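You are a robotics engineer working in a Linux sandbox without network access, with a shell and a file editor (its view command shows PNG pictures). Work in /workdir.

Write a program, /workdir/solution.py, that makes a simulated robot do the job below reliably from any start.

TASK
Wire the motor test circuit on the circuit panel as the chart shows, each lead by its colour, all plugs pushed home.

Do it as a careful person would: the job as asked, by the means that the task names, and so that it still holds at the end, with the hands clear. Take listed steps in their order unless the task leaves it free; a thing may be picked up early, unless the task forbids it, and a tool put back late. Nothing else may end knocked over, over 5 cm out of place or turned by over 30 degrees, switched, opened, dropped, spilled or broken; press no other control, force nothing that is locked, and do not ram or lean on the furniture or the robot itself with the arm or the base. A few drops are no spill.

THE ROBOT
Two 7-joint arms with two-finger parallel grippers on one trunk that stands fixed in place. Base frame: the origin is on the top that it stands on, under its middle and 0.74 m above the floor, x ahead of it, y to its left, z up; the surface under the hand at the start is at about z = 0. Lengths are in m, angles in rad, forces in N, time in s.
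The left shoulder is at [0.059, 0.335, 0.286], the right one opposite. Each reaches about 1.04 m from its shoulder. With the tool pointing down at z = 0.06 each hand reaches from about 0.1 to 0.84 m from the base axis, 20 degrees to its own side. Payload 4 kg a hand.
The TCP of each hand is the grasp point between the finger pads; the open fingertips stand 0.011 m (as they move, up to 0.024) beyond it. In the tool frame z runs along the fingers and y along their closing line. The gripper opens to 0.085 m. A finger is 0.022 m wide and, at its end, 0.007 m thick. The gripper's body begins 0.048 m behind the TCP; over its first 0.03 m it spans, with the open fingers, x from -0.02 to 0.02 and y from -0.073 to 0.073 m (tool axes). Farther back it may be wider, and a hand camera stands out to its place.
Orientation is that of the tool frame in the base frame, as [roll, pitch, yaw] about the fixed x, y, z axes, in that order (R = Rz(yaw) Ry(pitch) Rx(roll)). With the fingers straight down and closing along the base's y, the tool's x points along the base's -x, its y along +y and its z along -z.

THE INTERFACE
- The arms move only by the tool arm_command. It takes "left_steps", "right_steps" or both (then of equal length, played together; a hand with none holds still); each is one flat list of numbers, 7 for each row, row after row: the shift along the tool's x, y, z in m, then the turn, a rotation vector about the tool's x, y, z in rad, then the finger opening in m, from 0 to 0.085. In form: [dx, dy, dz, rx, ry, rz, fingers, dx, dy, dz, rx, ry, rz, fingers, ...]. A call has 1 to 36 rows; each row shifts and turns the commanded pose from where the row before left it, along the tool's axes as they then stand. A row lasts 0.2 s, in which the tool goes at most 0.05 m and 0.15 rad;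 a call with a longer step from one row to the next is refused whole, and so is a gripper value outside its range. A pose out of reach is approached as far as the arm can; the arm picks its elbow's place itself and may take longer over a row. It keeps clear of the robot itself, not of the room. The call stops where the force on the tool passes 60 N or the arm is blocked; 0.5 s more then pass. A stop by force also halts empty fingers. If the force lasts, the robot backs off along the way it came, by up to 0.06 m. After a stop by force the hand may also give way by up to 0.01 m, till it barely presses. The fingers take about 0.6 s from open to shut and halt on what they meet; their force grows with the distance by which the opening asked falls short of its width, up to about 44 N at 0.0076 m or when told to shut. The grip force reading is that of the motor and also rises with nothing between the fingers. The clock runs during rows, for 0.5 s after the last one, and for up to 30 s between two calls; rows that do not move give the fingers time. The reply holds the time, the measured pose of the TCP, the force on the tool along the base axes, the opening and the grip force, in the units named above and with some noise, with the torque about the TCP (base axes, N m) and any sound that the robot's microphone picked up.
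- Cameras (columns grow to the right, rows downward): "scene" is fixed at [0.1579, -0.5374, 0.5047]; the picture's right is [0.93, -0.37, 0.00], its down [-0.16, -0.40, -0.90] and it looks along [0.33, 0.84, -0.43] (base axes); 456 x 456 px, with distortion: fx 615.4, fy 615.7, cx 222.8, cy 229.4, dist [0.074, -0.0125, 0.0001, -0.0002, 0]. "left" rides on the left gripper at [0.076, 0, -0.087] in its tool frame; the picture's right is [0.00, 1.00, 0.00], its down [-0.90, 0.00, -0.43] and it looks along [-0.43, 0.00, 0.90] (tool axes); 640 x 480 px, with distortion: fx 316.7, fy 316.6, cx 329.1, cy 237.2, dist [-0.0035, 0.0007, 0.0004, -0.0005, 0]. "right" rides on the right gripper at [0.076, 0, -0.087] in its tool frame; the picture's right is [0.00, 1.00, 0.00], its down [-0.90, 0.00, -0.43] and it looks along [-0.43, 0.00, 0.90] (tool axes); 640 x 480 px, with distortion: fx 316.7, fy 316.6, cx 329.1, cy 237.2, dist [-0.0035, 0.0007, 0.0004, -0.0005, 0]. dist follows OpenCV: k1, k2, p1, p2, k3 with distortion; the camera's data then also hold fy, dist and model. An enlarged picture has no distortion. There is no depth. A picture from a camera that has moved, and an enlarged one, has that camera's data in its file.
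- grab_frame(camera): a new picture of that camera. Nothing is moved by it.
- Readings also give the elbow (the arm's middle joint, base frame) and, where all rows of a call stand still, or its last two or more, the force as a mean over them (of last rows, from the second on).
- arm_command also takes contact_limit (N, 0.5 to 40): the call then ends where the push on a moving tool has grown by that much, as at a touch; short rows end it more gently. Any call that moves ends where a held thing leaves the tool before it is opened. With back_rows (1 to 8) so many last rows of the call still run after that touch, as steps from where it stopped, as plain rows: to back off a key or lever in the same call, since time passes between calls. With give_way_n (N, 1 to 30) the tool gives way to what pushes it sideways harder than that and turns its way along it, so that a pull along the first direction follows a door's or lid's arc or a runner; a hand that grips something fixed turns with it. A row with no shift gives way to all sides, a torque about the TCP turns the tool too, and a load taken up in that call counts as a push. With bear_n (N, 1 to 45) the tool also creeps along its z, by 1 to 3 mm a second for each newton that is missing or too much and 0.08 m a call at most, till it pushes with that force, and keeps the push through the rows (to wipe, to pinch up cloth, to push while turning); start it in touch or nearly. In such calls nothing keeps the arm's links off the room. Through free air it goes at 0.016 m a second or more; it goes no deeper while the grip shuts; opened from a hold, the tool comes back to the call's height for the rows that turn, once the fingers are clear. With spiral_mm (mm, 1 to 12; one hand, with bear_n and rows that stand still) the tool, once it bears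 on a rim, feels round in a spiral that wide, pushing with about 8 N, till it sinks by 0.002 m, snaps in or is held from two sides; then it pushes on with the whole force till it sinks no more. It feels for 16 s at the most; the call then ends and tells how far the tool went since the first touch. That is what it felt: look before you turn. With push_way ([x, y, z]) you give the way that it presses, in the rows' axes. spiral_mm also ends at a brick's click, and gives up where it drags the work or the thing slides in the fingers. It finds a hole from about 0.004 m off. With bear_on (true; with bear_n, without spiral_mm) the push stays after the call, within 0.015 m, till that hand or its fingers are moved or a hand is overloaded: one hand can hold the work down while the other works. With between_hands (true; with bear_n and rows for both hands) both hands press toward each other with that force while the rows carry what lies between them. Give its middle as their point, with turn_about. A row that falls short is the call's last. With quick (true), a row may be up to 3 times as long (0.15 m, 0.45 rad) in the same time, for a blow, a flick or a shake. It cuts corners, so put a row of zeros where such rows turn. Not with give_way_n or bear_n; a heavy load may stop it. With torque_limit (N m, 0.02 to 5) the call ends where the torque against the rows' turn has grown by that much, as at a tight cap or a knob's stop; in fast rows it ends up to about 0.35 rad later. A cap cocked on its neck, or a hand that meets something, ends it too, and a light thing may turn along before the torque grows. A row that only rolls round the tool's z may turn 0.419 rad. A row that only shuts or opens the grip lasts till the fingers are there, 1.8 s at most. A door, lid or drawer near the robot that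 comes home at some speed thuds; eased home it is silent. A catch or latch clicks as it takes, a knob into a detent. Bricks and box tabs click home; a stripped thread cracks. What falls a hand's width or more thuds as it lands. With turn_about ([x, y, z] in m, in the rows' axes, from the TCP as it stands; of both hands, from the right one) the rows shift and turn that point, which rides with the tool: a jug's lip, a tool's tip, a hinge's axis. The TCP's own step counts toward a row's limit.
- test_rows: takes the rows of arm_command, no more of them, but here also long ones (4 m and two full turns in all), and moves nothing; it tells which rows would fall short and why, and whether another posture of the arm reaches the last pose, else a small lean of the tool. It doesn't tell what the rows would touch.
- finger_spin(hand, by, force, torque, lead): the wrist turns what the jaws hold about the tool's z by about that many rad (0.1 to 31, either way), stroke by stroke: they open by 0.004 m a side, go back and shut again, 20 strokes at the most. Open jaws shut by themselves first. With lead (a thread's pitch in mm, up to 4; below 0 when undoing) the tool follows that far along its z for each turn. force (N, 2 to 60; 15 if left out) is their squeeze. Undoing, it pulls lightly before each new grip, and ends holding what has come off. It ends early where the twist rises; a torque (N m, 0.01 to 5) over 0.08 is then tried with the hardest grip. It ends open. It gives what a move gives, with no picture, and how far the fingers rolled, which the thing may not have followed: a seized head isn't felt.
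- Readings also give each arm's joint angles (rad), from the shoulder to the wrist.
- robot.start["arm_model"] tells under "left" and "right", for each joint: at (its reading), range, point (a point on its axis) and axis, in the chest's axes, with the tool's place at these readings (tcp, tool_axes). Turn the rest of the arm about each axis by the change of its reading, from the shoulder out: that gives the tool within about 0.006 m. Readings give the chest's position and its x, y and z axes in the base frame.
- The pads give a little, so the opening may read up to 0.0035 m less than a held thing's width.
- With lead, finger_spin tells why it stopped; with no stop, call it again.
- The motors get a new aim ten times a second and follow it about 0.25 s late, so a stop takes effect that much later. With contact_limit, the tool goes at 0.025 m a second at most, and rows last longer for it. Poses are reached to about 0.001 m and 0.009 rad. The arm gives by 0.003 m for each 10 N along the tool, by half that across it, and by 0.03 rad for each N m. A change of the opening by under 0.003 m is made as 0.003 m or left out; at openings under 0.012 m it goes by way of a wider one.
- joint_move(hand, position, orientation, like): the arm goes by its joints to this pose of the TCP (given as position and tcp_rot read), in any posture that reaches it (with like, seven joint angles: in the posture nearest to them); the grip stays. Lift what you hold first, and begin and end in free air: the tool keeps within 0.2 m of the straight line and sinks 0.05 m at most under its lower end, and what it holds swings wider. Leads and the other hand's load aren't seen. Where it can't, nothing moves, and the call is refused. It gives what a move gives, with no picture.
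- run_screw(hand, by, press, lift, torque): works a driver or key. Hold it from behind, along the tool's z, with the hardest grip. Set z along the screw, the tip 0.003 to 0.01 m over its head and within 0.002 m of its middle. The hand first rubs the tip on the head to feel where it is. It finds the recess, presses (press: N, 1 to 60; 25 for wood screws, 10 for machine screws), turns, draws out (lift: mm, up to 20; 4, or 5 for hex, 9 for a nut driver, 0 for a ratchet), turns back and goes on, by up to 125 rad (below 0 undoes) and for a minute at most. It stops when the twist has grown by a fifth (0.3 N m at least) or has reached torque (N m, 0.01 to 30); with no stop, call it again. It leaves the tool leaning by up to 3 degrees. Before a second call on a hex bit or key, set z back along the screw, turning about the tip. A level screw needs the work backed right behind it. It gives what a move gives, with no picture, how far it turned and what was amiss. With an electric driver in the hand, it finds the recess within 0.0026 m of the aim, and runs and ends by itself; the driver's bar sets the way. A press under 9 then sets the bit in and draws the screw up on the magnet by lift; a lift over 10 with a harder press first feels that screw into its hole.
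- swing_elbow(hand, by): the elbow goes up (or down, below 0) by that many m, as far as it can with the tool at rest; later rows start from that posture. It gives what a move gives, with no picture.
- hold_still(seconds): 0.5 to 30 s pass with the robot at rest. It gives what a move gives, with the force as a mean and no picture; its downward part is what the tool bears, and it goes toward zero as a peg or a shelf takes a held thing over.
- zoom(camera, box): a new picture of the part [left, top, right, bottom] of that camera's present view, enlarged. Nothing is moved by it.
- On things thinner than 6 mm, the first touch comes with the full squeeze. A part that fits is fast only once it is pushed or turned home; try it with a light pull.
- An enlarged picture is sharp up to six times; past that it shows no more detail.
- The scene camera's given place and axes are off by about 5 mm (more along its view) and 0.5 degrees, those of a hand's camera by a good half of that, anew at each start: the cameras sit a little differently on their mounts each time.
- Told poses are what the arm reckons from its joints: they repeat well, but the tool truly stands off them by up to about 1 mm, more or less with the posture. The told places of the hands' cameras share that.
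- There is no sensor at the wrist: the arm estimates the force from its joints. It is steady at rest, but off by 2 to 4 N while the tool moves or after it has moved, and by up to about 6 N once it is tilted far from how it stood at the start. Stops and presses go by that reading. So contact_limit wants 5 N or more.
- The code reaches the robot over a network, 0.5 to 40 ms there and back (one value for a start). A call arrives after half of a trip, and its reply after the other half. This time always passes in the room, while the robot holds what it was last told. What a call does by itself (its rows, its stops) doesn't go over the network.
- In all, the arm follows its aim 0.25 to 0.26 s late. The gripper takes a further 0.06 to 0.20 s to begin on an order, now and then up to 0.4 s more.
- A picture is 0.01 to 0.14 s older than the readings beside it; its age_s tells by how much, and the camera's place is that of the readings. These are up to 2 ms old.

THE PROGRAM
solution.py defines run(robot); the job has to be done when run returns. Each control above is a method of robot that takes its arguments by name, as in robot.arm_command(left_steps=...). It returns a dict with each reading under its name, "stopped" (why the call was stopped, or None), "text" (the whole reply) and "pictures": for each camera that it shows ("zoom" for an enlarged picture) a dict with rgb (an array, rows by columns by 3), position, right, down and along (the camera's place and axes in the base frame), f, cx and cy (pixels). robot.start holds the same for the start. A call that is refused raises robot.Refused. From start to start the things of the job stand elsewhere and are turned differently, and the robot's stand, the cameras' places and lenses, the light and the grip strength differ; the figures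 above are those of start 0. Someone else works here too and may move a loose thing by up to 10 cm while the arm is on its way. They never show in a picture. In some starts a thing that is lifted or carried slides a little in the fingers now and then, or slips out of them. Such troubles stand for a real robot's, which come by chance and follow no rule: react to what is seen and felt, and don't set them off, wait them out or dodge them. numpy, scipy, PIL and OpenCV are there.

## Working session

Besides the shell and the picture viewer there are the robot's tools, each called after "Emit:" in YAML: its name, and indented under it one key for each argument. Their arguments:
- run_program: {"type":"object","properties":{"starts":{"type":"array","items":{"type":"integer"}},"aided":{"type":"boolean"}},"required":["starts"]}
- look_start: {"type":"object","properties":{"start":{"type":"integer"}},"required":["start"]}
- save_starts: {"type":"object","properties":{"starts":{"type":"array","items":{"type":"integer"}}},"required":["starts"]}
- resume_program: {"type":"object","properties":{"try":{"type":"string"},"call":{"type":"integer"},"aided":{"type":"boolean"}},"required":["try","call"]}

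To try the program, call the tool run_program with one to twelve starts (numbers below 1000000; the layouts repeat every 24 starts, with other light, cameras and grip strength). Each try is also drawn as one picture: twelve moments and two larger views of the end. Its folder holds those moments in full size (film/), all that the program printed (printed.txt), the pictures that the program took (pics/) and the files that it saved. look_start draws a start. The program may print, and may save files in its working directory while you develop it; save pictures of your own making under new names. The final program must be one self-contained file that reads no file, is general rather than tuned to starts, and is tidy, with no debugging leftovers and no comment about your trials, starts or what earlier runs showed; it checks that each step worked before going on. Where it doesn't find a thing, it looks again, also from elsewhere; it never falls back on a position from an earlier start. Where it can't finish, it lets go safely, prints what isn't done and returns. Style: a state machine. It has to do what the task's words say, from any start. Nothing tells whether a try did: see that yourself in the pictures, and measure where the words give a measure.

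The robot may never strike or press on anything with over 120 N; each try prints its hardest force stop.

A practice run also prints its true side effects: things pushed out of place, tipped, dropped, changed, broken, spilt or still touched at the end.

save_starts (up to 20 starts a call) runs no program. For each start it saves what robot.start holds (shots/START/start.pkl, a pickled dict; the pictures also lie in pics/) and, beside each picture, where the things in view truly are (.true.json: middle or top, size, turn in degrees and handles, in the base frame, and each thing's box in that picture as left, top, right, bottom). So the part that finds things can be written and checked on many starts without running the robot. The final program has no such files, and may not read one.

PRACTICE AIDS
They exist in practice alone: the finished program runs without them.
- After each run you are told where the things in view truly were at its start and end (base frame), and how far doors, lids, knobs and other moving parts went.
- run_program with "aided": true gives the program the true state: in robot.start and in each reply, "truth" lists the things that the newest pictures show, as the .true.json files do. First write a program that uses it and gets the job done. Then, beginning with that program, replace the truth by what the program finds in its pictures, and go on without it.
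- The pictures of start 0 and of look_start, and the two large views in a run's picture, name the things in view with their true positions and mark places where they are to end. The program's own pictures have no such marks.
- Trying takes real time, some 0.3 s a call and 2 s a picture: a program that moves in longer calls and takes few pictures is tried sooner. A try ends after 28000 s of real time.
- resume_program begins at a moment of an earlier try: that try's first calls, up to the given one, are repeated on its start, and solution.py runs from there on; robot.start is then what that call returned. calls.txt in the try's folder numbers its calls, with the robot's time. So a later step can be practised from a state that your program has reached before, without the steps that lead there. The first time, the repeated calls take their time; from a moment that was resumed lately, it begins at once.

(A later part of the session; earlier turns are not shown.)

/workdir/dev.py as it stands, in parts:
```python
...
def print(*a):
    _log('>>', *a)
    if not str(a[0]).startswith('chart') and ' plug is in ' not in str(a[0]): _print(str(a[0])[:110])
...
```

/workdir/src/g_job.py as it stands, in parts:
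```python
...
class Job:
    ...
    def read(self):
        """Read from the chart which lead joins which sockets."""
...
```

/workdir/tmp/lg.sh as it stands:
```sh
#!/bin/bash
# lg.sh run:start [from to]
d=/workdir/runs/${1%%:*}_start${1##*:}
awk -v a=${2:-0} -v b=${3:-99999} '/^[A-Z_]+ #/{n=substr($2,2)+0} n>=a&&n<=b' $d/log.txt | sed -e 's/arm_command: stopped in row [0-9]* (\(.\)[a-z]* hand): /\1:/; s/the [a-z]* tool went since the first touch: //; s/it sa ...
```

Emit:
run_program:
  starts: [158,159,146,156,151,164,148,149,154,155,167,165]
  aided: true

```text
start 158: the program ran to its end; ended at 925 s after 506 calls; force stops 0; side effects: none; picture: runs/038_start158/film.png
truly, at the start (base frame, m): red patch lead middle [0.37, 0.43, 0.002]; red plug middle [0.265, 0.464, 0.006], turned -99.0 degrees; red plug middle [0.259, 0.43, 0.006], turned -99.0 degrees; yellow patch lead middle [0.468, 0.485, 0.002]; yellow plug middle [0.367, 0.528, 0.006], turned -104.0 degrees; yellow plug middle [0.358, 0.495, 0.006], turned -104.0 degrees; blue patch lead middle [0.581, 0.365, 0.002]; blue plug middle [0.498, 0.438, 0.006], turned -122.0 degrees; blue plug middle [0.48, 0.409, 0.006], turned -122.0 degrees; green patch lead middle [0.45, 0.39, 0.006]; green plug middle [0.341, 0.4, 0.006], turned -86.0 degrees; green plug middle [0.343, 0.366, 0.006], turned -86.0 degrees; circuit panel middle [0.32, 0.164, 0.028], turned -108.0 degrees; wiring chart middle [0.603, 0.069, 0.133], turned -90.0 degrees
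truly, at the end (base frame, m): red patch lead middle [0.398, 0.24, 0.069]; red plug middle [0.339, 0.165, 0.05], turned 104.0 degrees; red plug middle [0.394, 0.271, 0.05], turned -108.0 degrees; yellow patch lead middle [0.338, 0.246, 0.066]; yellow plug middle [0.273, 0.238, 0.05], turned 106.0 degrees; yellow plug middle [0.354, 0.195, 0.05], turned -64.0 degrees; blue patch lead middle [0.221, 0.243, 0.094]; blue plug middle [0.257, 0.208, 0.05], turned 12.0 degrees; blue plug middle [0.233, 0.162, 0.05], turned -169.0 degrees; green patch lead middle [0.291, 0.205, 0.084]; green plug middle [0.378, 0.241, 0.05], turned -116.0 degrees; green plug middle [0.217, 0.132, 0.05], turned 13.0 degrees; circuit panel middle [0.319, 0.194, 0.028], turned -118.0 degrees; teal t-shirt middle [0.332, -0.457, 0.044], its own corners (two of the hem, then the upper outer ends) [[0.324, -0.363, 0.004], [0.352, -0.468, 0.002], [0.204, -0.376, 0.012], [0.392, -0.388, 0.001]], the middle of its top edge [0.3, -0.568, 0.004], 12% lying open; wiring chart middle [0.603, 0.069, 0.133], turned -90.0 degrees; calculator middle [0.62, -0.38, 0.01], turned -82.0 degrees
hand_over: the right hand does not hold the green plug
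done: all plugs are home
t=925 calls=506

start 159: the program ran to its end; ended at 807 s after 450 calls; force stops 0; side effects: none; picture: runs/038_start159/film.png
truly, at the start (base frame, m): red patch lead middle [0.393, 0.597, 0.002]; red plug middle [0.285, 0.575, 0.006], turned -70.0 degrees; red plug middle [0.296, 0.543, 0.006], turned -70.0 degrees; yellow patch lead middle [0.362, 0.322, 0.002]; yellow plug middle [0.271, 0.385, 0.006], turned -116.0 degrees; yellow plug middle [0.256, 0.354, 0.006], turned -116.0 degrees; blue patch lead middle [0.579, 0.451, 0.002]; blue plug middle [0.469, 0.461, 0.006], turned -87.0 degrees; blue plug middle [0.471, 0.427, 0.006], turned -87.0 degrees; green patch lead middle [0.573, 0.359, 0.002]; green plug middle [0.462, 0.364, 0.006], turned -84.0 degrees; green plug middle [0.466, 0.33, 0.006], turned -84.0 degrees; circuit panel middle [0.304, 0.165, 0.028], turned -96.0 degrees; wiring chart middle [0.591, 0.087, 0.133], turned -86.0 degrees
truly, at the end (base frame, m): red patch lead middle [0.325, 0.22, 0.075]; red plug middle [0.314, 0.166, 0.05], turned -89.0 degrees; red plug middle [0.304, 0.286, 0.05], turned -10.0 degrees; yellow patch lead middle [0.28, 0.145, 0.114]; yellow plug middle [0.22, 0.193, 0.05], turned -166.0 degrees; yellow plug middle [0.311, 0.2, 0.05], turned -122.0 degrees; blue patch lead middle [0.198, 0.087, 0.062]; blue plug middle [0.227, 0.107, 0.05], turned 85.0 degrees; blue plug middle [0.223, 0.159, 0.05], turned 76.0 degrees; green patch lead middle [0.262, 0.173, 0.076]; green plug middle [0.23, 0.073, 0.05], turned -109.0 degrees; green plug middle [0.307, 0.252, 0.05], turned -77.0 degrees; circuit panel middle [0.282, 0.181, 0.028], turned -85.0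 degrees; wiring chart middle [0.591, 0.087, 0.133], turned -86.0 degrees
hand_over: the yellow plug is not offered well
done: all plugs are home
t=806 calls=450

start 146: the program ran to its end; ended at 626 s after 356 calls; force stops 0; side effects: none; picture: runs/038_start146/film.png
truly, at the start (base frame, m): red patch lead middle [0.414, 0.503, 0.002]; red plug middle [0.312, 0.507, 0.006], turned -78.0 degrees; red plug middle [0.302, 0.472, 0.006], turned -78.0 degrees; yellow patch lead middle [0.509, 0.5, 0.004]; yellow plug middle [0.408, 0.535, 0.006], turned -99.0 degrees; yellow plug middle [0.397, 0.508, 0.006], turned -99.0 degrees; blue patch lead middle [0.401, 0.423, 0.002]; blue plug middle [0.291, 0.425, 0.006], turned -84.0 degrees; blue plug middle [0.294, 0.392, 0.006], turned -84.0 degrees; green patch lead middle [0.527, 0.351, 0.002]; green plug middle [0.426, 0.396, 0.006], turned -105.0 degrees; green plug middle [0.417, 0.363, 0.006], turned -105.0 degrees; wiring chart middle [0.598, 0.074, 0.133], turned -93.0 degrees; circuit panel middle [0.318, 0.178, 0.028], turned -90.0 degrees
truly, at the end (base frame, m): red patch lead middle [0.35, 0.209, 0.067]; red plug middle [0.349, 0.161, 0.05], turned -54.0 degrees; red plug middle [0.348, 0.282, 0.05], turned -78.0 degrees; yellow patch lead middle [0.322, 0.236, 0.073]; yellow plug middle [0.257, 0.195, 0.05], turned 112.0 degrees; yellow plug middle [0.349, 0.195, 0.05], turned -45.0 degrees; blue patch lead middle [0.2, 0.155, 0.079]; blue plug middle [0.257, 0.109, 0.05], turned 12.0 degrees; blue plug middle [0.257, 0.161, 0.05], turned 38.0 degrees; green patch lead middle [0.308, 0.182, 0.093]; green plug middle [0.257, 0.075, 0.05], turned 163.0 degrees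; green plug middle [0.348, 0.247, 0.05], turned -43.0 degrees; circuit panel middle [0.318, 0.178, 0.028], turned -90.0 degrees; wiring chart middle [0.598, 0.074, 0.133], turned -93.0 degrees
done: all plugs are home
t=626 calls=356

start 156: the program ran to its end; ended at 1790 s after 1049 calls; force stops 0; side effects: none; picture: runs/038_start156/film.png
truly, at the start (base frame, m): red patch lead middle [0.402, 0.628, 0.002]; red plug middle [0.299, 0.589, 0.006], turned -60.0 degrees; red plug middle [0.315, 0.559, 0.006], turned -60.0 degrees; yellow patch lead middle [0.374, 0.531, 0.002]; yellow plug middle [0.265, 0.513, 0.006], turned -72.0 degrees; yellow plug middle [0.275, 0.481, 0.006], turned -72.0 degrees; blue patch lead middle [0.391, 0.34, 0.002]; blue plug middle [0.29, 0.384, 0.006], turned -105.0 degrees; blue plug middle [0.281, 0.351, 0.006], turned -105.0 degrees; green patch lead middle [0.599, 0.312, 0.002]; green plug middle [0.49, 0.334, 0.006], turned -93.0 degrees; green plug middle [0.489, 0.3, 0.006], turned -93.0 degrees; circuit panel middle [0.292, 0.161, 0.028], turned -71.0 degrees; wiring chart middle [0.598, 0.003, 0.133], turned -91.0 degrees
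truly, at the end (base frame, m): red patch lead middle [0.311, 0.2, 0.064]; red plug middle [0.326, 0.153, 0.05], turned -76.0 degrees; red plug middle [0.287, 0.266, 0.05], turned -64.0 degrees; yellow patch lead middle [0.257, 0.227, 0.076]; yellow plug middle [0.315, 0.185, 0.05], turned -49.0 degrees; yellow plug middle [0.228, 0.155, 0.05], turned -103.0 degrees; blue patch lead middle [0.27, 0.063, 0.068]; blue plug middle [0.257, 0.074, 0.05], turned 82.0 degrees; blue plug middle [0.239, 0.123, 0.05], turned 32.0 degrees; green patch lead middle [0.274, 0.161, 0.069]; green plug middle [0.267, 0.042, 0.05], turned -126.0 degrees; green plug middle [0.298, 0.234, 0.05], turned -63.0 degrees; circuit panel middle [0.291, 0.159, 0.028], turned -71.0 degrees; wiring chart middle [0.598, 0.003, 0.133], turned -91.0 degrees
insert: the yellow plug did not go into SWITCH 1
approach: no grip was found for the plug
approach: no grip was found for the plug
approach: no grip was found for the plug
approach: no grip was found for the plug
insert: the blue plug did not go into MOTOR +
insert: the blue plug did not go into MOTOR +
done: all plugs are home
t=1790 calls=1049

start 151: the program ran to its end; ended at 715 s after 437 calls; force stops 0; side effects: none; picture: runs/038_start151/film.png
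truly, at the start (base frame, m): red patch lead middle [0.362, 0.492, 0.005]; red plug middle [0.252, 0.489, 0.006], turned -79.0 degrees; red plug middle [0.259, 0.456, 0.006], turned -79.0 degrees; yellow patch lead middle [0.5, 0.539, 0.002]; yellow plug middle [0.391, 0.523, 0.006], turned -72.0 degrees; yellow plug middle [0.401, 0.49, 0.006], turned -72.0 degrees; blue patch lead middle [0.609, 0.419, 0.002]; blue plug middle [0.501, 0.442, 0.006], turned -93.0 degrees; blue plug middle [0.499, 0.408, 0.006], turned -93.0 degrees; green patch lead middle [0.36, 0.382, 0.002]; green plug middle [0.249, 0.389, 0.006], turned -85.0 degrees; green plug middle [0.252, 0.355, 0.006], turned -85.0 degrees; wiring chart middle [0.59, 0.02, 0.133], turned -83.0 degrees; circuit panel middle [0.311, 0.161, 0.028], turned -78.0 degrees
truly, at the end (base frame, m): red patch lead middle [0.342, 0.195, 0.067]; red plug middle [0.345, 0.151, 0.05], turned -51.0 degrees; red plug middle [0.32, 0.268, 0.05], turned -44.0 degrees; yellow patch lead middle [0.339, 0.183, 0.07]; yellow plug middle [0.248, 0.165, 0.05], turned 152.0 degrees; yellow plug middle [0.338, 0.184, 0.05], turned -157.0 degrees; blue patch lead middle [0.218, 0.081, 0.054]; blue plug middle [0.266, 0.081, 0.05], turned 89.0 degrees; blue plug middle [0.255, 0.132, 0.05], turned 59.0 degrees; green patch lead middle [0.301, 0.152, 0.085]; green plug middle [0.273, 0.048, 0.05], turned -29.0 degrees; green plug middle [0.327, 0.235, 0.05], turned -57.0 degrees; circuit panel middle [0.311, 0.161, 0.028], turned -78.0 degrees; teal t-shirt middle [0.332, -0.457, 0.044], its own corners (two of the hem, then the upper outer ends) [[0.324, -0.363, 0.004], [0.352, -0.468, 0.002], [0.204, -0.376, 0.012], [0.392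, -0.388, 0.001]], the middle of its top edge [0.3, -0.568, 0.004], 12% lying open; wiring chart middle [0.59, 0.02, 0.133], turned -83.0 degrees
done: all plugs are home
t=715 calls=437

start 164: the program ran to its end; ended at 730 s after 408 calls; force stops 0; side effects: none; picture: runs/038_start164/film.png
truly, at the start (base frame, m): red patch lead middle [0.319, 0.422, 0.002]; red plug middle [0.228, 0.484, 0.006], turned -115.0 degrees; red plug middle [0.213, 0.454, 0.006], turned -116.0 degrees; yellow patch lead middle [0.505, 0.494, 0.002]; yellow plug middle [0.398, 0.52, 0.006], turned -95.0 degrees; yellow plug middle [0.395, 0.486, 0.006], turned -95.0 degrees; blue patch lead middle [0.413, 0.442, 0.003]; blue plug middle [0.307, 0.473, 0.006], turned -97.0 degrees; blue plug middle [0.303, 0.438, 0.006], turned -95.0 degrees; green patch lead middle [0.338, 0.341, 0.002]; green plug middle [0.233, 0.374, 0.006], turned -99.0 degrees; green plug middle [0.228, 0.34, 0.006], turned -99.0 degrees; wiring chart middle [0.551, 0.058, 0.133], turned -89.0 degrees; circuit panel middle [0.261, 0.147, 0.028], turned -91.0 degrees
truly, at the end (base frame, m): red patch lead middle [0.311, 0.222, 0.07]; red plug middle [0.292, 0.129, 0.05], turned 27.0 degrees; red plug middle [0.293, 0.249, 0.05], turned -80.0 degrees; yellow patch lead middle [0.261, 0.215, 0.072]; yellow plug middle [0.2, 0.165, 0.05], turned 119.0 degrees; yellow plug middle [0.292, 0.163, 0.05], turned -44.0 degrees; blue patch lead middle [0.237, 0.106, 0.082]; blue plug middle [0.2, 0.13, 0.05], turned 42.0 degrees; blue plug middle [0.199, 0.079, 0.05], turned -40.0 degrees; green patch lead middle [0.269, 0.145, 0.101]; green plug middle [0.199, 0.044, 0.05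], turned 116.0 degrees; green plug middle [0.293, 0.215, 0.05], turned -81.0 degrees; circuit panel middle [0.261, 0.147, 0.028], turned -91.0 degrees; wiring chart middle [0.551, 0.058, 0.133], turned -89.0 degrees
let_stand: the right hand did not arrive (stopped in row 9 (right hand): the arm was blocked (upper arm on som
done: all plugs are home
t=730 calls=408

start 148: the program ran to its end; ended at 856 s after 485 calls; force stops 0; side effects: none; picture: runs/038_start148/film.png
truly, at the start (base frame, m): red patch lead middle [0.413, 0.403, 0.002]; red plug middle [0.31, 0.363, 0.006], turned -57.0 degrees; red plug middle [0.328, 0.334, 0.006], turned -57.0 degrees; yellow patch lead middle [0.528, 0.278, 0.002]; yellow plug middle [0.418, 0.267, 0.006], turned -75.0 degrees; yellow plug middle [0.427, 0.234, 0.006], turned -75.0 degrees; blue patch lead middle [0.362, 0.137, 0.002]; blue plug middle [0.256, 0.148, 0.006], turned -96.0 degrees; blue plug middle [0.252, 0.114, 0.006], turned -96.0 degrees; green patch lead middle [0.537, 0.065, 0.002]; green plug middle [0.445, 0.127, 0.006], turned -116.0 degrees; green plug middle [0.431, 0.097, 0.006], turned -116.0 degrees; circuit panel middle [0.274, -0.093, 0.028], turned -101.0 degrees; wiring chart middle [0.542, -0.226, 0.133], turned -94.0 degrees
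truly, at the end (base frame, m): red patch lead middle [0.303, -0.021, 0.08]; red plug middle [0.302, -0.116, 0.05], turned -111.0 degrees; red plug middle [0.324, 0.002, 0.05], turned -93.0 degrees; yellow patch lead middle [0.258, -0.08, 0.071]; yellow plug middle [0.218, -0.065, 0.05], turned -34.0 degrees; yellow plug middle [0.308, -0.083, 0.05], turned -169.0 degrees; blue patch lead middle [0.163, -0.145, 0.061]; blue plug middle [0.201, -0.15, 0.05], turned 66.0 degrees; blue plug middle [0.211, -0.099, 0.051], turned 58.0 degrees; green patch lead middle [0.284, -0.131, 0.1]; green plug middle [0.318, -0.032, 0.05], turned -84.0 degrees; green plug middle [0.195, -0.183, 0.05], turned -94.0 degrees; circuit panel middle [0.274, -0.093, 0.028], turned -101.0 degrees; wiring chart middle [0.542, -0.226, 0.133], turned -94.0 degrees
insert: the yellow plug did not go into SWITCH 1
shove: the fingers did not shut on the green plug alone
done: all plugs are home
t=856 calls=485

start 149: the program ran to its end; ended at 747 s after 420 calls; force stops 0; side effects: none; picture: runs/038_start149/film.png
truly, at the start (base frame, m): red patch lead middle [0.347, 0.249, 0.002]; red plug middle [0.262, 0.319, 0.006], turned -118.0 degrees; red plug middle [0.244, 0.291, 0.006], turned -121.0 degrees; yellow patch lead middle [0.321, 0.143, 0.002]; yellow plug middle [0.212, 0.157, 0.006], turned -88.0 degrees; yellow plug middle [0.212, 0.123, 0.006], turned -88.0 degrees; blue patch lead middle [0.381, 0.28, 0.004]; blue plug middle [0.282, 0.234, 0.006], turned -58.0 degrees; blue plug middle [0.301, 0.202, 0.006], turned -53.0 degrees; green patch lead middle [0.56, 0.101, 0.002]; green plug middle [0.449, 0.106, 0.006], turned -84.0 degrees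; green plug middle [0.453, 0.072, 0.006], turned -84.0 degrees; circuit panel middle [0.25, -0.1, 0.028], turned -116.0 degrees; wiring chart middle [0.541, -0.268, 0.133], turned -92.0 degrees
truly, at the end (base frame, m): red patch lead middle [0.312, -0.107, 0.068]; red plug middle [0.27, -0.128, 0.05], turned -25.0 degrees; red plug middle [0.322, -0.02, 0.05], turned -72.0 degrees; yellow patch lead middle [0.203, -0.095, 0.073]; blue patch lead middle [0.187, -0.11, 0.068]; blue plug middle [0.165, -0.135, 0.05], turned 95.0 degrees; blue plug middle [0.187, -0.089, 0.05], turned 40.0 degrees; green patch lead middle [0.251, -0.127, 0.079]; green plug middle [0.15, -0.166, 0.05], turned 10.0 degrees; green plug middle [0.307, -0.051, 0.05], turned -96.0 degrees; circuit panel middle [0.25, -0.1, 0.028], turned -116.0 degrees; teal t-shirt middle [0.282, -0.707, 0.044], its own corners (two of the hem, then the upper outer ends) [[0.274, -0.613, 0.004], [0.301, -0.717, 0.002], [0.153, -0.626, 0.012], [0.342, -0.638, 0.001]], the middle of its top edge [0.25, -0.818, 0.004], 12% lying open; wiring chart middle [0.541, -0.268, 0.133], turned -92.0 degrees
done: all plugs are home
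t=747 calls=420

start 154: the program ran to its end; ended at 802 s after 435 calls; force stops 0; side effects: none; picture: runs/038_start154/film.png
truly, at the start (base frame, m): red patch lead middle [0.308, 0.304, 0.002]; red plug middle [0.207, 0.26, 0.006], turned -58.0 degrees; red plug middle [0.225, 0.231, 0.006], turned -58.0 degrees; yellow patch lead middle [0.532, 0.288, 0.002]; yellow plug middle [0.426, 0.258, 0.006], turned -66.0 degrees; yellow plug middle [0.44, 0.227, 0.006], turned -66.0 degrees; blue patch lead middle [0.399, 0.187, 0.002]; blue plug middle [0.307, 0.247, 0.006], turned -115.0 degrees; blue plug middle [0.293, 0.216, 0.006], turned -115.0 degrees; green patch lead middle [0.492, 0.083, 0.002]; green plug middle [0.396, 0.138, 0.006], turned -111.0 degrees; green plug middle [0.384, 0.106, 0.006], turned -111.0 degrees; wiring chart middle [0.549, -0.173, 0.133], turned -90.0 degrees; circuit panel middle [0.238, -0.117, 0.028], turned -91.0 degrees
truly, at the end (base frame, m): red patch lead middle [0.245, -0.048, 0.064]; red plug middle [0.269, -0.134, 0.05], turned -58.0 degrees; red plug middle [0.27, -0.014, 0.05], turned -84.0 degrees; yellow patch lead middle [0.23, -0.06, 0.071]; yellow plug middle [0.177, -0.099, 0.05], turned 72.0 degrees; yellow plug middle [0.269, -0.1, 0.05], turned -47.0 degrees; blue patch lead middle [0.216, -0.149, 0.071]; blue plug middle [0.176, -0.185, 0.05], turned 0.0 degrees; blue plug middle [0.177, -0.133, 0.05], turned 74.0 degrees; green patch lead middle [0.2, -0.12, 0.106]; green plug middle [0.176, -0.219, 0.051], turned -175.0 degrees; green plug middle [0.269, -0.048, 0.05], turned -84.0 degrees; circuit panel middle [0.238, -0.117, 0.028], turned -91.0 degrees; wiring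 chart middle [0.549, -0.173, 0.133], turned -90.0 degrees; teal t-shirt middle [0.282, -0.707, 0.044], its own corners (two of the hem, then the upper outer ends) [[0.274, -0.613, 0.004], [0.301, -0.717, 0.002], [0.153, -0.626, 0.012], [0.342, -0.638, 0.001]], the middle of its top edge [0.25, -0.818, 0.004], 12% lying open
done: all plugs are home
t=802 calls=435

start 155: the program ran to its end; ended at 1093 s after 580 calls; force stops 0; side effects: none; picture: runs/038_start155/film.png
truly, at the start (base frame, m): red patch lead middle [0.346, 0.35, 0.002]; red plug middle [0.237, 0.331, 0.006], turned -72.0 degrees; red plug middle [0.247, 0.299, 0.006], turned -72.0 degrees; yellow patch lead middle [0.467, 0.297, 0.002]; yellow plug middle [0.358, 0.276, 0.006], turned -70.0 degrees; yellow plug middle [0.369, 0.244, 0.006], turned -70.0 degrees; blue patch lead middle [0.357, 0.207, 0.002]; blue plug middle [0.248, 0.195, 0.006], turned -75.0 degrees; blue plug middle [0.256, 0.162, 0.006], turned -75.0 degrees; green patch lead middle [0.438, 0.13, 0.002]; green plug middle [0.328, 0.141, 0.006], turned -87.0 degrees; green plug middle [0.33, 0.107, 0.006], turned -87.0 degrees; circuit panel middle [0.225, -0.079, 0.028], turned -103.0 degrees; wiring chart middle [0.542, -0.206, 0.133], turned -91.0 degrees
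truly, at the end (base frame, m): red patch lead middle [0.21, -0.069, 0.069]; red plug middle [0.253, -0.105, 0.051], turned -14.0 degrees; red plug middle [0.246, -0.075, 0.059], turned 150.0 degrees; yellow patch lead middle [0.259, -0.032, 0.079]; yellow plug middle [0.172, -0.05, 0.05], turned 114.0 degrees; yellow plug middle [0.261, -0.072, 0.05], turned -92.0 degrees; blue patch lead middle [0.171, -0.068, 0.066]; blue plug middle [0.152, -0.134, 0.05], turned -77.0 degrees; blue plug middle [0.164, -0.083, 0.051], turned 68.0 degrees; green patch lead middle [0.194, -0.07, 0.085]; green plug middle [0.274, -0.022, 0.051], turned -85.0 degrees; green plug middle [0.143, -0.167, 0.051], turned 83.0 degrees; circuit panel middle [0.227, -0.081, 0.028], turned -104.0 degrees; teal t-shirt middle [0.282, -0.707, 0.044], its own corners (two of the hem, then the upper outer ends) [[0.274, -0.613, 0.004], [0.301, -0.717, 0.002], [0.153, -0.626, 0.012], [0.342, -0.638, 0.001]], the middle of its top edge [0.25, -0.818, 0.004], 12% lying open; wiring chart middle [0.542, -0.206, 0.133], turned -91.0 degrees; calculator middle [0.57, -0.63, 0.01], turned -82.0 degrees
hand_over: the hands cannot meet
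shove: the fingers did not shut on the red plug alone
shove: the fingers did not shut on the red plug alone
shove: the fingers did not shut on the red plug alone
done: all plugs are home
t=1093 calls=580

start 167: the program ran to its end; ended at 813 s after 414 calls; force stops 0; side effects: none; picture: runs/038_start167/film.png
truly, at the start (base frame, m): red patch lead middle [0.403, 0.389, 0.002]; red plug middle [0.3, 0.349, 0.006], turned -60.0 degrees; red plug middle [0.317, 0.32, 0.006], turned -60.0 degrees; yellow patch lead middle [0.436, 0.254, 0.002]; yellow plug middle [0.326, 0.263, 0.006], turned -86.0 degrees; yellow plug middle [0.328, 0.229, 0.006], turned -85.0 degrees; blue patch lead middle [0.33, 0.199, 0.002]; blue plug middle [0.219, 0.192, 0.006], turned -78.0 degrees; blue plug middle [0.227, 0.159, 0.006], turned -78.0 degrees; green patch lead middle [0.469, 0.096, 0.002]; green plug middle [0.361, 0.122, 0.006], turned -95.0 degrees; green plug middle [0.359, 0.088, 0.006], turned -95.0 degrees; circuit panel middle [0.261, -0.098, 0.028], turned -88.0 degrees; wiring chart middle [0.547, -0.183, 0.133], turned -91.0 degrees
truly, at the end (base frame, m): red patch lead middle [0.328, -0.042, 0.065]; red plug middle [0.293, -0.114, 0.05], turned -77.0 degrees; red plug middle [0.289, 0.005, 0.05], turned -83.0 degrees; yellow patch lead middle [0.246, -0.136, 0.076]; yellow plug middle [0.2, -0.083, 0.05], turned 154.0 degrees; yellow plug middle [0.292, -0.081, 0.05], turned -103.0 degrees; blue patch lead middle [0.227, -0.156, 0.071]; blue plug middle [0.202, -0.169, 0.05], turned 67.0 degrees; blue plug middle [0.201, -0.117, 0.05], turned 52.0 degrees; green patch lead middle [0.242, -0.139, 0.078]; green plug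 middle [0.29, -0.029, 0.05], turned -134.0 degrees; green plug middle [0.203, -0.203, 0.05], turned -24.0 degrees; circuit panel middle [0.261, -0.098, 0.028], turned -88.0 degrees; wiring chart middle [0.547, -0.183, 0.133], turned -91.0 degrees
hand_over: the hands cannot meet
insert: the green plug did not go into BATTERY -
done: all plugs are home
t=813 calls=414

start 165: the program ran to its end; ended at 812 s after 441 calls; force stops 0; side effects: none; picture: runs/038_start165/film.png
truly, at the start (base frame, m): red patch lead middle [0.361, 0.598, 0.002]; red plug middle [0.254, 0.57, 0.006], turned -84.0 degrees; yellow patch lead middle [0.522, 0.564, 0.002]; yellow plug middle [0.412, 0.554, 0.006], turned -76.0 degrees; yellow plug middle [0.421, 0.521, 0.006], turned -76.0 degrees; blue patch lead middle [0.318, 0.365, 0.002]; blue plug middle [0.216, 0.409, 0.006], turned -104.0 degrees; green patch lead middle [0.462, 0.411, 0.002]; green plug middle [0.353, 0.429, 0.006], turned -91.0 degrees; green plug middle [0.352, 0.395, 0.006], turned -91.0 degrees; wiring chart middle [0.541, 0.14, 0.133], turned -93.0 degrees; circuit panel middle [0.256, 0.156, 0.028], turned -99.0 degrees
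truly, at the end (base frame, m): red patch lead middle [0.306, 0.178, 0.07]; red plug middle [0.284, 0.134, 0.05], turned -69.0 degrees; red plug middle [0.303, 0.252, 0.05], turned -56.0 degrees; yellow patch lead middle [0.235, 0.119, 0.117]; yellow plug middle [0.198, 0.182, 0.05], turned 130.0 degrees; yellow plug middle [0.289, 0.168, 0.05], turned -144.0 degrees; blue patch lead middle [0.133, 0.146, 0.109]; blue plug middle [0.193, 0.148, 0.05], turned 62.0 degrees; blue plug middle [0.185, 0.097, 0.05], turned 93.0 degrees; green patch lead middle [0.251, 0.135, 0.13]; green plug middle [0.18, 0.063, 0.05], turned -98.0 degrees; green plug middle [0.297, 0.219, 0.05], turned -70.0 degrees; circuit panel middle [0.256, 0.156, 0.028], turned -99.0 degrees; wiring chart middle [0.541, 0.14, 0.133], turned -93.0 degrees
shove: the fingers did not shut on the green plug alone
hand_over: the hands cannot meet
done: all plugs are home
t=812 calls=441
```

```bash
cd /workdir; export OMP_NUM_THREADS=1 OPENBLAS_NUM_THREADS=1; W=420 tmp/lg.sh 038:155
```

```text
SURVEY#0
CALIBRATE#4 | cal rms 0.032 [12, 9, 10, 9, 10, 10]
READ#17
WATCH#19 | unroll left [-1. -0.3 -1.9 2.2 0.6 0.1 1.6] [ 0.2 0.2 -0.4 1.7 0.1 1.3 -2.2] | unroll right [ 0.9 -0.8 1.2 2.2 0.7 1.4 -0.1] [-1. -0.1 -0. 2.1 -0. 1.1 1. ] | blue METER - [0.248 0.16 0.006] az -164 el 0 m 0.58 ('left', 1, 10, 0, 0, 0.007) True
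APPROACH#27 | again 2 0.85 | [0.247 0.16 0.006] az -165 el 0 m 0.85 err [ 0.2 0. -0.5]
HAND_OVER#37 | meet (0, 20) | held a79 d1 m 0.69 err [-1.3 0.1 0.2]
INSERT#48 | held a17 d2 m 0.53 err [-1.7 0.9 -0.7] | p16.0 | p15.9 | p11.9 | sleeve None #63 | snap | home True n1 [-2. 0.8 1.5]
WATCH#68 | panel? [225.3 -79.2] -102.9 | blue MOTOR + [0.276 0.096 0.006] az 56 el 0 m 0.34 ('left', 1, 0, 0, 0, 0.007) True
APPROACH#72 | again 3 None | again 2 0.83 | again 2 0.79 | [0.273 0.096 0.01 ] az 50 el -34 m 0.79 err [-0.8 0.5 1.2]
HAND_OVER#87 | meet (0, 10) | held a82 d2 m 0.68 err [-2.1 -0.3 -0.1]
INSERT#97 | wind 81 | held a25 d5 m 0.68 err [-1.6 0.9 -0.2] | p12.2 | sleeve None #107 | snap | home True n3 [-2.1 0.4 -0.1]
WATCH#114 | red BATTERY + [0.239 0.297 0.006] az -161 el 0 m 0.62 ('left', 1, 20, -8, 0, 0.007) True
APPROACH#120 | [0.238 0.296 0.006] az -162 el 0 m 0.61 err [ 0.4 0.2 -0.5]
HAND_OVER#126 | meet (0, 10) | held a69 d1 m 0.62 err [-1.8 -0.8 -0. ]
INSERT#137 | held a4 d0 m 0.71 err [-0.3 0.3 0.8] | p12.7 | sleeve None #146 | snap | home True n2 [-0.1 0.3 1.3]
LET_STAND#149 | #151 arm_command: ['heard: pop']
WATCH#152 | red BATTERY + [0.238 0.296 0.006] az -162 el 0 m 0.61 ('left', 1, 20, -8, 0, 0.007) True
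INSPECT#152 | stands red None | stands blue 2.5 | stands blue -0.5 | stands red None | stands red None | stands red None | stands red None | stands red None
WATCH#181 | unroll right [ 1.5 -0.8 1.1 2.2 0.7 1.4 2.5] [-0.2 -0.1 0.2 2.1 0. 1.1 -2.7] | unroll right [ 2.2 -0.9 1.6 1.6 0.9 1.5 2.6] [-0.2 -0.1 0.2 2.1 0. 1.1 -2.7] | panel? [226.7 -81.1] -104.0 | red SWITCH 2 [0.21 0.185 0.012] az 134 el 1 m 0.64 ('left', 1, 20, 0, 0, 0.007) True | cpu 6
APPROACH#189 | [0.209 0.187 0.011] az 134 el 7 m 0.59 err [ 0.5 -1. 3.3]
HAND_OVER#197 | meet (0, 10) | held a63 d7 m 0.66 err [-2.2 -0.3 0.1] |>> hand_over: the hands cannot meet
LAY_DOWN#207
WATCH#212 | panel? [226. -80.5] -104.1 | red SWITCH 2 [0.362 0.109 0.006] az 56 el 0 m 0.68 ('left', 1, 20, 8, 0, 0.034) False
APPROACH#216 | [0.362 0.109 0.006] az 57 el 0 m 0.57 err [-0.2 -0. -1.5]
PICK#219 | w 0.0
SHOVE#222 |>> shove: the fingers did not shut on the red plug alone
WATCH#228 | red SWITCH 2 [0.362 0.11 0.011] az 57 el 12 m 0.67 ('left', 1, -20, 8, 0, 0.012) False
APPROACH#234 | [0.363 0.109 0.006] az 57 el 0 m 0.53 err [-1.4 -1.4 -1.5]
PICK#237 | w 0.0
SHOVE#240 |>> shove: the fingers did not shut on the red plug alone
WATCH#246 | red SWITCH 2 [0.362 0.109 0.012] az 55 el 11 m 0.69 ('left', 1, -20, 0, 0, 0.012) False
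APPROACH#252 | [0.362 0.108 0.013] az 55 el 12 m 0.66 err [-1.2 -0.1 4.2]
PICK#254 | w 0.0
SHOVE#257 |>> shove: the fingers did not shut on the red plug alone
WATCH#265 | red SWITCH 2 [0.362 0.109 0.012] az 55 el 9 m 0.69 ('left', 1, 20, 0, 0, 0.034) False
APPROACH#271 | [0.363 0.108 0.006] az 55 el 0 m 0.61 err [-0.3 -0.7 -1.5]
LAY_DOWN#278
WATCH#283 | red SWITCH 2 [0.43 0.165 0.006] az 17 el 0 m 0.60 ('left', 1, 0, 0, 0, 0.007) True
APPROACH#289 | [0.43 0.165 0.006] az 18 el 0 m 0.57 err [-1.4 -0.3 -0.5]
HAND_OVER#295 | meet (0, 20) | held a89 d1 m 0.66 err [-2. 0.3 -0.1]
INSERT#305 | wind 57 | held a21 d1 m 0.49 err [-0.4 1.7 0.1] | p12.1 | sleeve None #315 | snap | home True n1 [-0.9 0.6 0.9]
WATCH#320 | yellow SWITCH 1 [0.361 0.241 0.006] az -160 el 0 m 0.50 ('left', 1, 0, 0, 0, 0.007) True
APPROACH#326 | [0.36 0.24 0.006] az -161 el 0 m 0.49 err [-0.2 -0.5 -0.5]
HAND_OVER#332 | meet (0, 20) | held a89 d1 m 0.61 err [-2.1 -0.3 -0.1]
INSERT#343 | held a22 d2 m 0.48 err [-0.3 -0.1 0.8] | p12.2 | sleeve None #354 | snap | home True n2 [-0.9 0. 0.3]
WATCH#360 | panel? [226.4 -80.7] -103.9 | yellow METER + [0.353 0.15 0.006] az 93 el 0 m 0.48 ('left', 1, 0, 0, 0, 0.007) True
APPROACH#364 | again 2 0.72 | again 2 0.69 | [0.352 0.152 0.005] az 91 el -13 m 0.69 err [-0.5 0.2 0.5]
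HAND_OVER#379 | meet (0, 10) | held a81 d1 m 0.56 err [-1.5 0.6 -0.4]
INSERT#389 | wind 85 | held a21 d1 m 0.67 err [-1. 0. 0.1] | p12.1 | sleeve (([ 0.966, 0.259, -0. ]), np.float64(0.006)) #398 | stroke | wind 85 | held a20 d1 m 0.67 err [-0.7 -0.3 -0.4] | p12.0 | sleeve None #412 | snap | home True n2 [-0.4 -0.3 -0.1]
WATCH#418 | green BATTERY - [0.32 0.109 0.006] az -172 el 0 m 0.42 ('left', 1, 0, -8, 0, 0.007) True
APPROACH#425 | again 2 0.68 | [0.319 0.107 0.006] az -172 el 0 m 0.68 err [-0.2 -0.3 -0.5]
PICK#431 | w 21.6
SHOVE#434
WATCH#445 | green BATTERY - [0.326 0.12 0.006] az -170 el 0 m 0.52 ('left', 1, 0, 0, -10, 0.007) True
APPROACH#451 | [0.326 0.12 0.006] az -171 el 0 m 0.43 err [-0. -0.4 -0.5]
HAND_OVER#459 | meet (0, 20) | held a91 d1 m 0.67 err [-2.5 0.8 1. ]
INSERT#470 | held a19 d1 m 0.64 err [-1.7 0.4 0.9] | p12.5 | sleeve None #480 | snap | home True n1 [-0.6 -0.2 1.1]
WATCH#485 | green MOTOR - [0.342 0.081 0.006] az 40 el 0 m 0.38 ('left', 1, 0, 0, 0, 0.007) True
APPROACH#491 | [0.344 0.083 0.009] az 31 el -28 m 0.51 err [-1. -0.7 0.1]
HAND_OVER#501 | meet (0, 20) | held a79 d0 m 0.69 err [-2.2 0.2 -0.3] | meet (-60, 20) | held a81 d1 m 0.66 err [-1.4 -0.4 -1.5]
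INSERT#518 | wind 131 | held a20 d0 m 0.75 err [-1.7 0.1 -1.1] | p15.4 | p15.8 | p11.7 | sleeve None #534 | snap | home True n1 [-2.4 0.2 1.2]
WATCH#541 | green MOTOR - [0.344 0.083 0.009] az 31 el -28 m 0.51 ('left', 1, 10, 0, 0, 0.007) True
INSPECT#541 | stands blue 2.0 | stands blue -1.0 | stands red None | stands red 1.5 | stands yellow 1.5 | stands yellow 1.0 | stands green 1.5 | stands green 2.5 | stands red None | stands red None | stands red None | stands red None | stands red None
WATCH#578 | green MOTOR - [0.344 0.083 0.009] az 31 el -28 m 0.51 ('left', 1, 10, 0, 0, 0.007) True |>> done: all plugs are home
```

View /workdir/runs/038_start155/film.png

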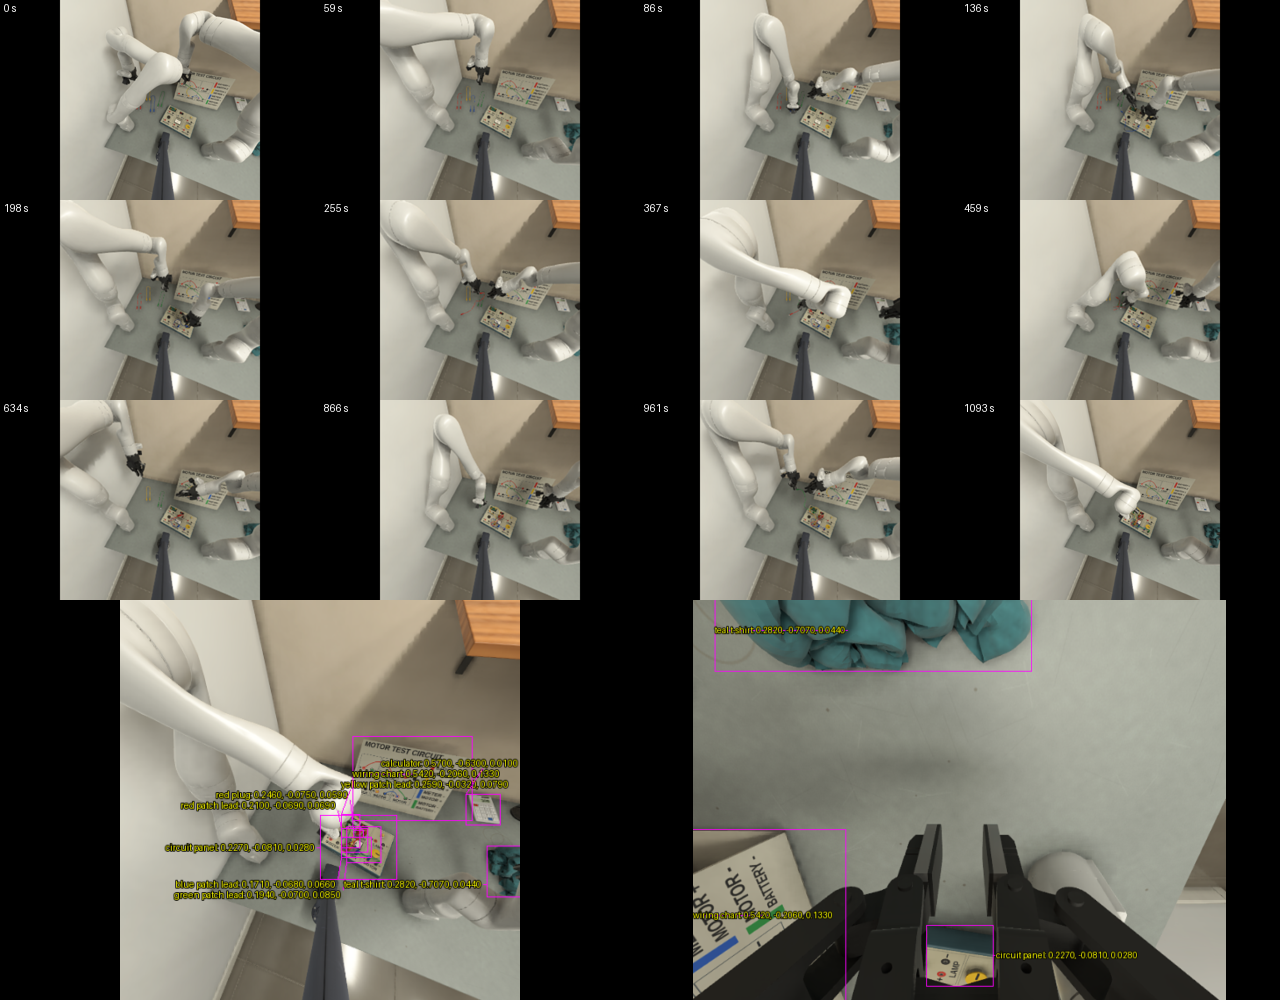

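```bash
cd /workdir; export OMP_NUM_THREADS=1 OPENBLAS_NUM_THREADS=1; python tmp/rv.py 5 0.42 038:155 138-181; sed -n '/INSERT #137/,/WATCH #181/p' runs/038_start155/log.txt; grep -n "def find_discs" -A32 src/c_vision.py
```

```text
INSERT #137 t=266
   panel [224.4 -78.7] -102.9
   held [ 0.7 37.5] ang 4 moved [ 0.8 -0.5] 0 m 0.71 w 10.8 err [-0.3  0.3  0.8] tilt 90/2
   probe -0.1 0.1 12.7
   feel True cam -178
   sleeve None #146
  #148 arm_command:  ['heard: snap']
   home True n2 [-0.1  0.3  1.3] F [1.2 1.1 2.1]
LET_STAND #149 t=284
>> red plug is in BATTERY +
  #151 arm_command:  ['heard: pop']
WATCH #152 t=289
   red BATTERY + [0.238 0.296 0.006] az -162 el 0 m 0.61 ('left', 1, 20, -8, 0, 0.007) True {'r': 2, 'y': 2, 'g': 2}
INSPECT #152 t=289
   make room left
   panel [226.7 -79.8] -104.0
   stands red None
   stands blue 2.5
   stands blue -0.5
   make room right
   panel [226.1 -79.4] -104.0
   stands red None
   make room left
   part r12/13
   panel [227.7 -79.8] -104.0
   stands red None
   make room right
   panel [225.7 -79.2] -104.1
   stands red None
   make room left
   panel [227.  -80.3] -104.0
   stands red None
   make room right
   part l43/52
   panel [226.7 -81.1] -104.0
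   stands red None
WATCH #181 t=338
190:def find_discs(view, face, middles, radius, reach=0.005):
191-    """Where the discs that should be near these middles on a face are in the picture; NaN if unsure."""
192-    step = 0.25 * MM
193-    count = int((radius + reach) / step) + 9
194-    patch = grid(*[np.arange(-count, count + 1) * step] * 2)
195-    out = (np.linalg.norm(patch, axis=-1) - radius) / (0.55 * MM)
196-    kernel = out * np.exp(-out ** 2 / 2)
197-    kernel = np.where(kernel > 0, kernel / kernel[kernel > 0].sum(), -kernel / kernel[kernel < 0].sum())
198-    ring = np.array([heading(a) for a in range(0, 360, 10)]) * [[[radius - MM]], [[radius + MM]]]
199-    found = np.full((len(middles), 2), np.nan)
200-    for index, middle in enumerate(middles):
201-        if not view.shows(place(face, middle + ring[1])).all():
202-            continue
203-        shade = view.sample(view.whiteness, place(face, middle + patch))
204-        fit = cv2.filter2D(shade, -1, kernel)
205-        spot = middle + patch[0, 0] + step * peak(fit, np.linalg.norm(patch, axis=-1)[1:-1, 1:-1] < reach)
206-        inner, outer = view.sample(view.whiteness, place(face, spot + ring))
207-        if (outer - inner).min() > 0.05 * np.median(outer) and outer.min() > 0.7 * np.median(outer):
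208-            found[index] = view.project(place(face, spot))
209-    return found
210-
211-
212-def fit_pose(view, pose, points, pixels, least=3):
213-    """The pose on the table that brings a thing's points to these pixels; None if they disagree."""
214-    good = ~np.isnan(pixels[:, 0])
215-    if good.sum() < least:
216-        return None
217-    size = view.pixel_size(pose[:3, 3]) / MM
218-
219-    def misses(change):
220-        seen = view.project(place(pose @ on_table(*change), points[good]))
221-        return np.append(size * (seen - pixels[good]), 30 * change[2])
222-
```

View /workdir/tmp/a.png

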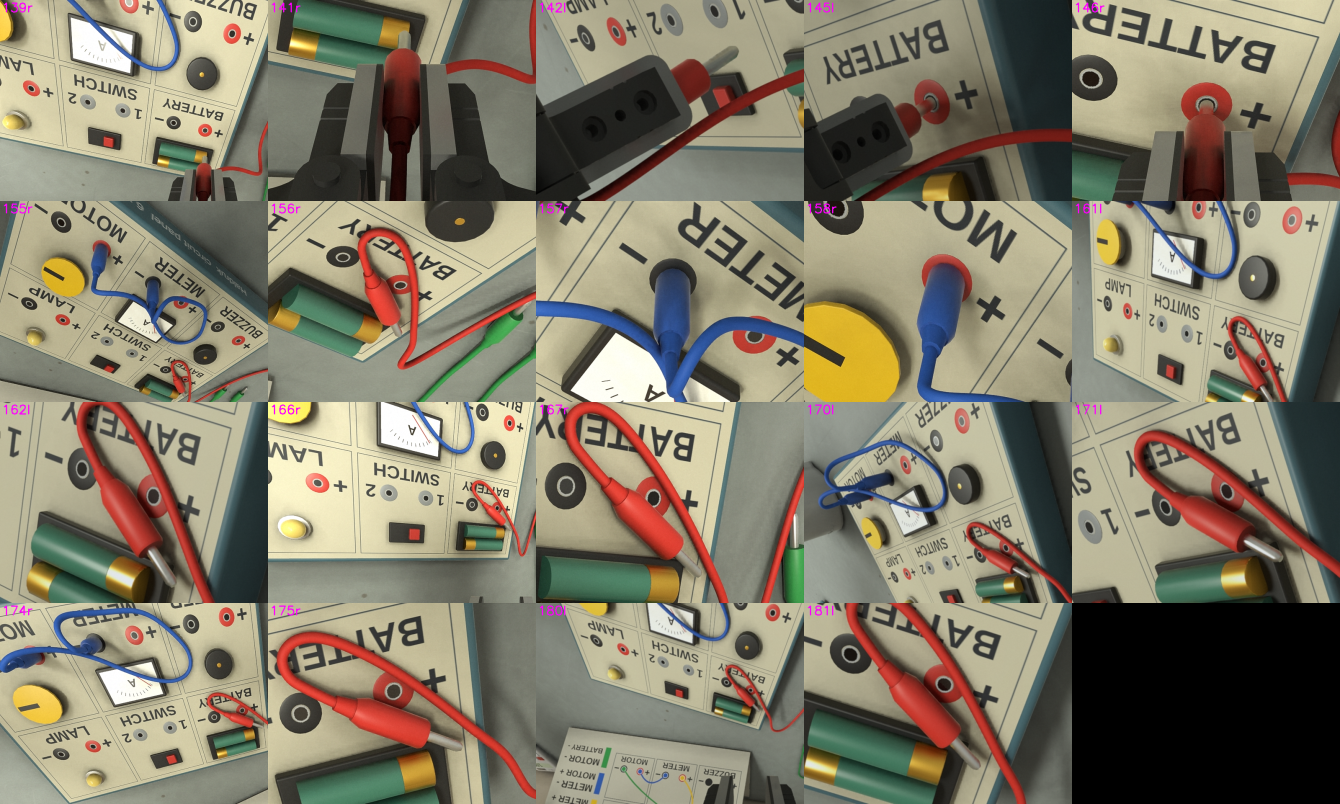

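```bash
cd /workdir; python - <<'E'
import glob,re
n=0;tot=0
for f in sorted(glob.glob('runs/0[23]*_start*/log.txt')):
    t=open(f).read(); tot+=t.count('LET_STAND')
    blocks=re.split(r'\n(?=[A-Z_]+ #)',t)
    for b in blocks:
        if 'pop' in b: print(f[5:18],b.split('\n')[0],'POP')
        if b.startswith('INSPECT'):
            s=re.findall(r'stands (\w+) (\S+)',b)
            if sum(x[1]=='None' for x in s)>=2: print(f[5:18],b.split('\n')[0],' '.join(c[0]+v for c,v in s))
            n+=1
print(n,tot)
E
```

```text
020_start8/lo INSERT #219 t=391 POP
021_start13/l INSPECT #63 t=118 yNone yNone yNone yNone yNone yNone
021_start16/l INSPECT #57 t=139 yNone yNone yNone yNone yNone yNone
021_start21/l INSPECT #436 t=765 bNone bNone yNone yNone r0.5 rNone gNone gNone b14.0 bNone yNone y15.5 r7.5 gNone gNone bNone bNone yNone yNone rNone g-2.0 gNone b6.5 bNone y6.0 y12.5 r6.0 gNone bNone bNone yNone yNone rNone gNone bNone bNone yNone yNone rNone gNone
021_start21/l PRESS #522 t=879 POP
021_start22/l UNPLUG #117 t=253 POP
021_start23/l WATCH #164 t=324 POP
024_start47/l INSERT #258 t=559 POP
024_start47/l INSPECT #467 t=925 gNone gNone
026_start47/l INSPECT #594 t=1167 bNone bNone yNone yNone rNone rNone g0.5 g1.0 bNone yNone rNone bNone
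027_start40/l UNPLUG #341 t=615 POP
030_start35/l INSERT #100 t=329 POP
031_start45/l UNPLUG #114 t=236 POP
031_start45/l INSERT #411 t=752 POP
031_start58/l UNPLUG #922 t=1873 POP
031_start58/l UNPLUG #1228 t=2424 POP
031_start58/l UNPLUG #1320 t=2645 POP
031_start59/l INSERT #194 t=404 POP
031_start71/l INSPECT #479 t=966 bNone bNone yNone yNone r2.0 r0.5 g0.0 gNone b1.5 b3.0 y0.5 y2.0 g5.5 g1.0
032_start34/l INSERT #272 t=588 POP
032_start34/l INSERT #361 t=745 POP
032_start41/l INSERT #366 t=686 POP
032_start76/l INSERT #377 t=709 POP
032_start82/l INSERT #47 t=113 POP
032_start82/l INSPECT #362 t=698 r3.5 r2.5 b13.5 bNone y2.0 y0.0 g1.5 g0.0 b1.5 bNone b-0.5
032_start95/l INSERT #133 t=270 POP
038_start148/ INSERT #388 t=722 POP
038_start149/ INSERT #322 t=599 POP
038_start154/ INSPECT #414 t=776 bNone bNone r-1.5 r1.5 y1.0 yNone g1.0 g9.5 b1.5 b3.5 y2.5 g2.0
038_start155/ LET_STAND #149 t=284 POP
038_start155/ INSPECT #152 t=289 rNone b2.5 b-0.5 rNone rNone rNone rNone rNone
038_start155/ INSPECT #541 t=1016 b2.0 b-1.0 rNone r1.5 y1.5 y1.0 g1.5 g2.5 rNone rNone rNone rNone rNone
038_start156/ UNPLUG #105 t=223 POP
038_start156/ UNPLUG #628 t=1106 POP
038_start158/ UNPLUG #399 t=727 POP
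63 457
```

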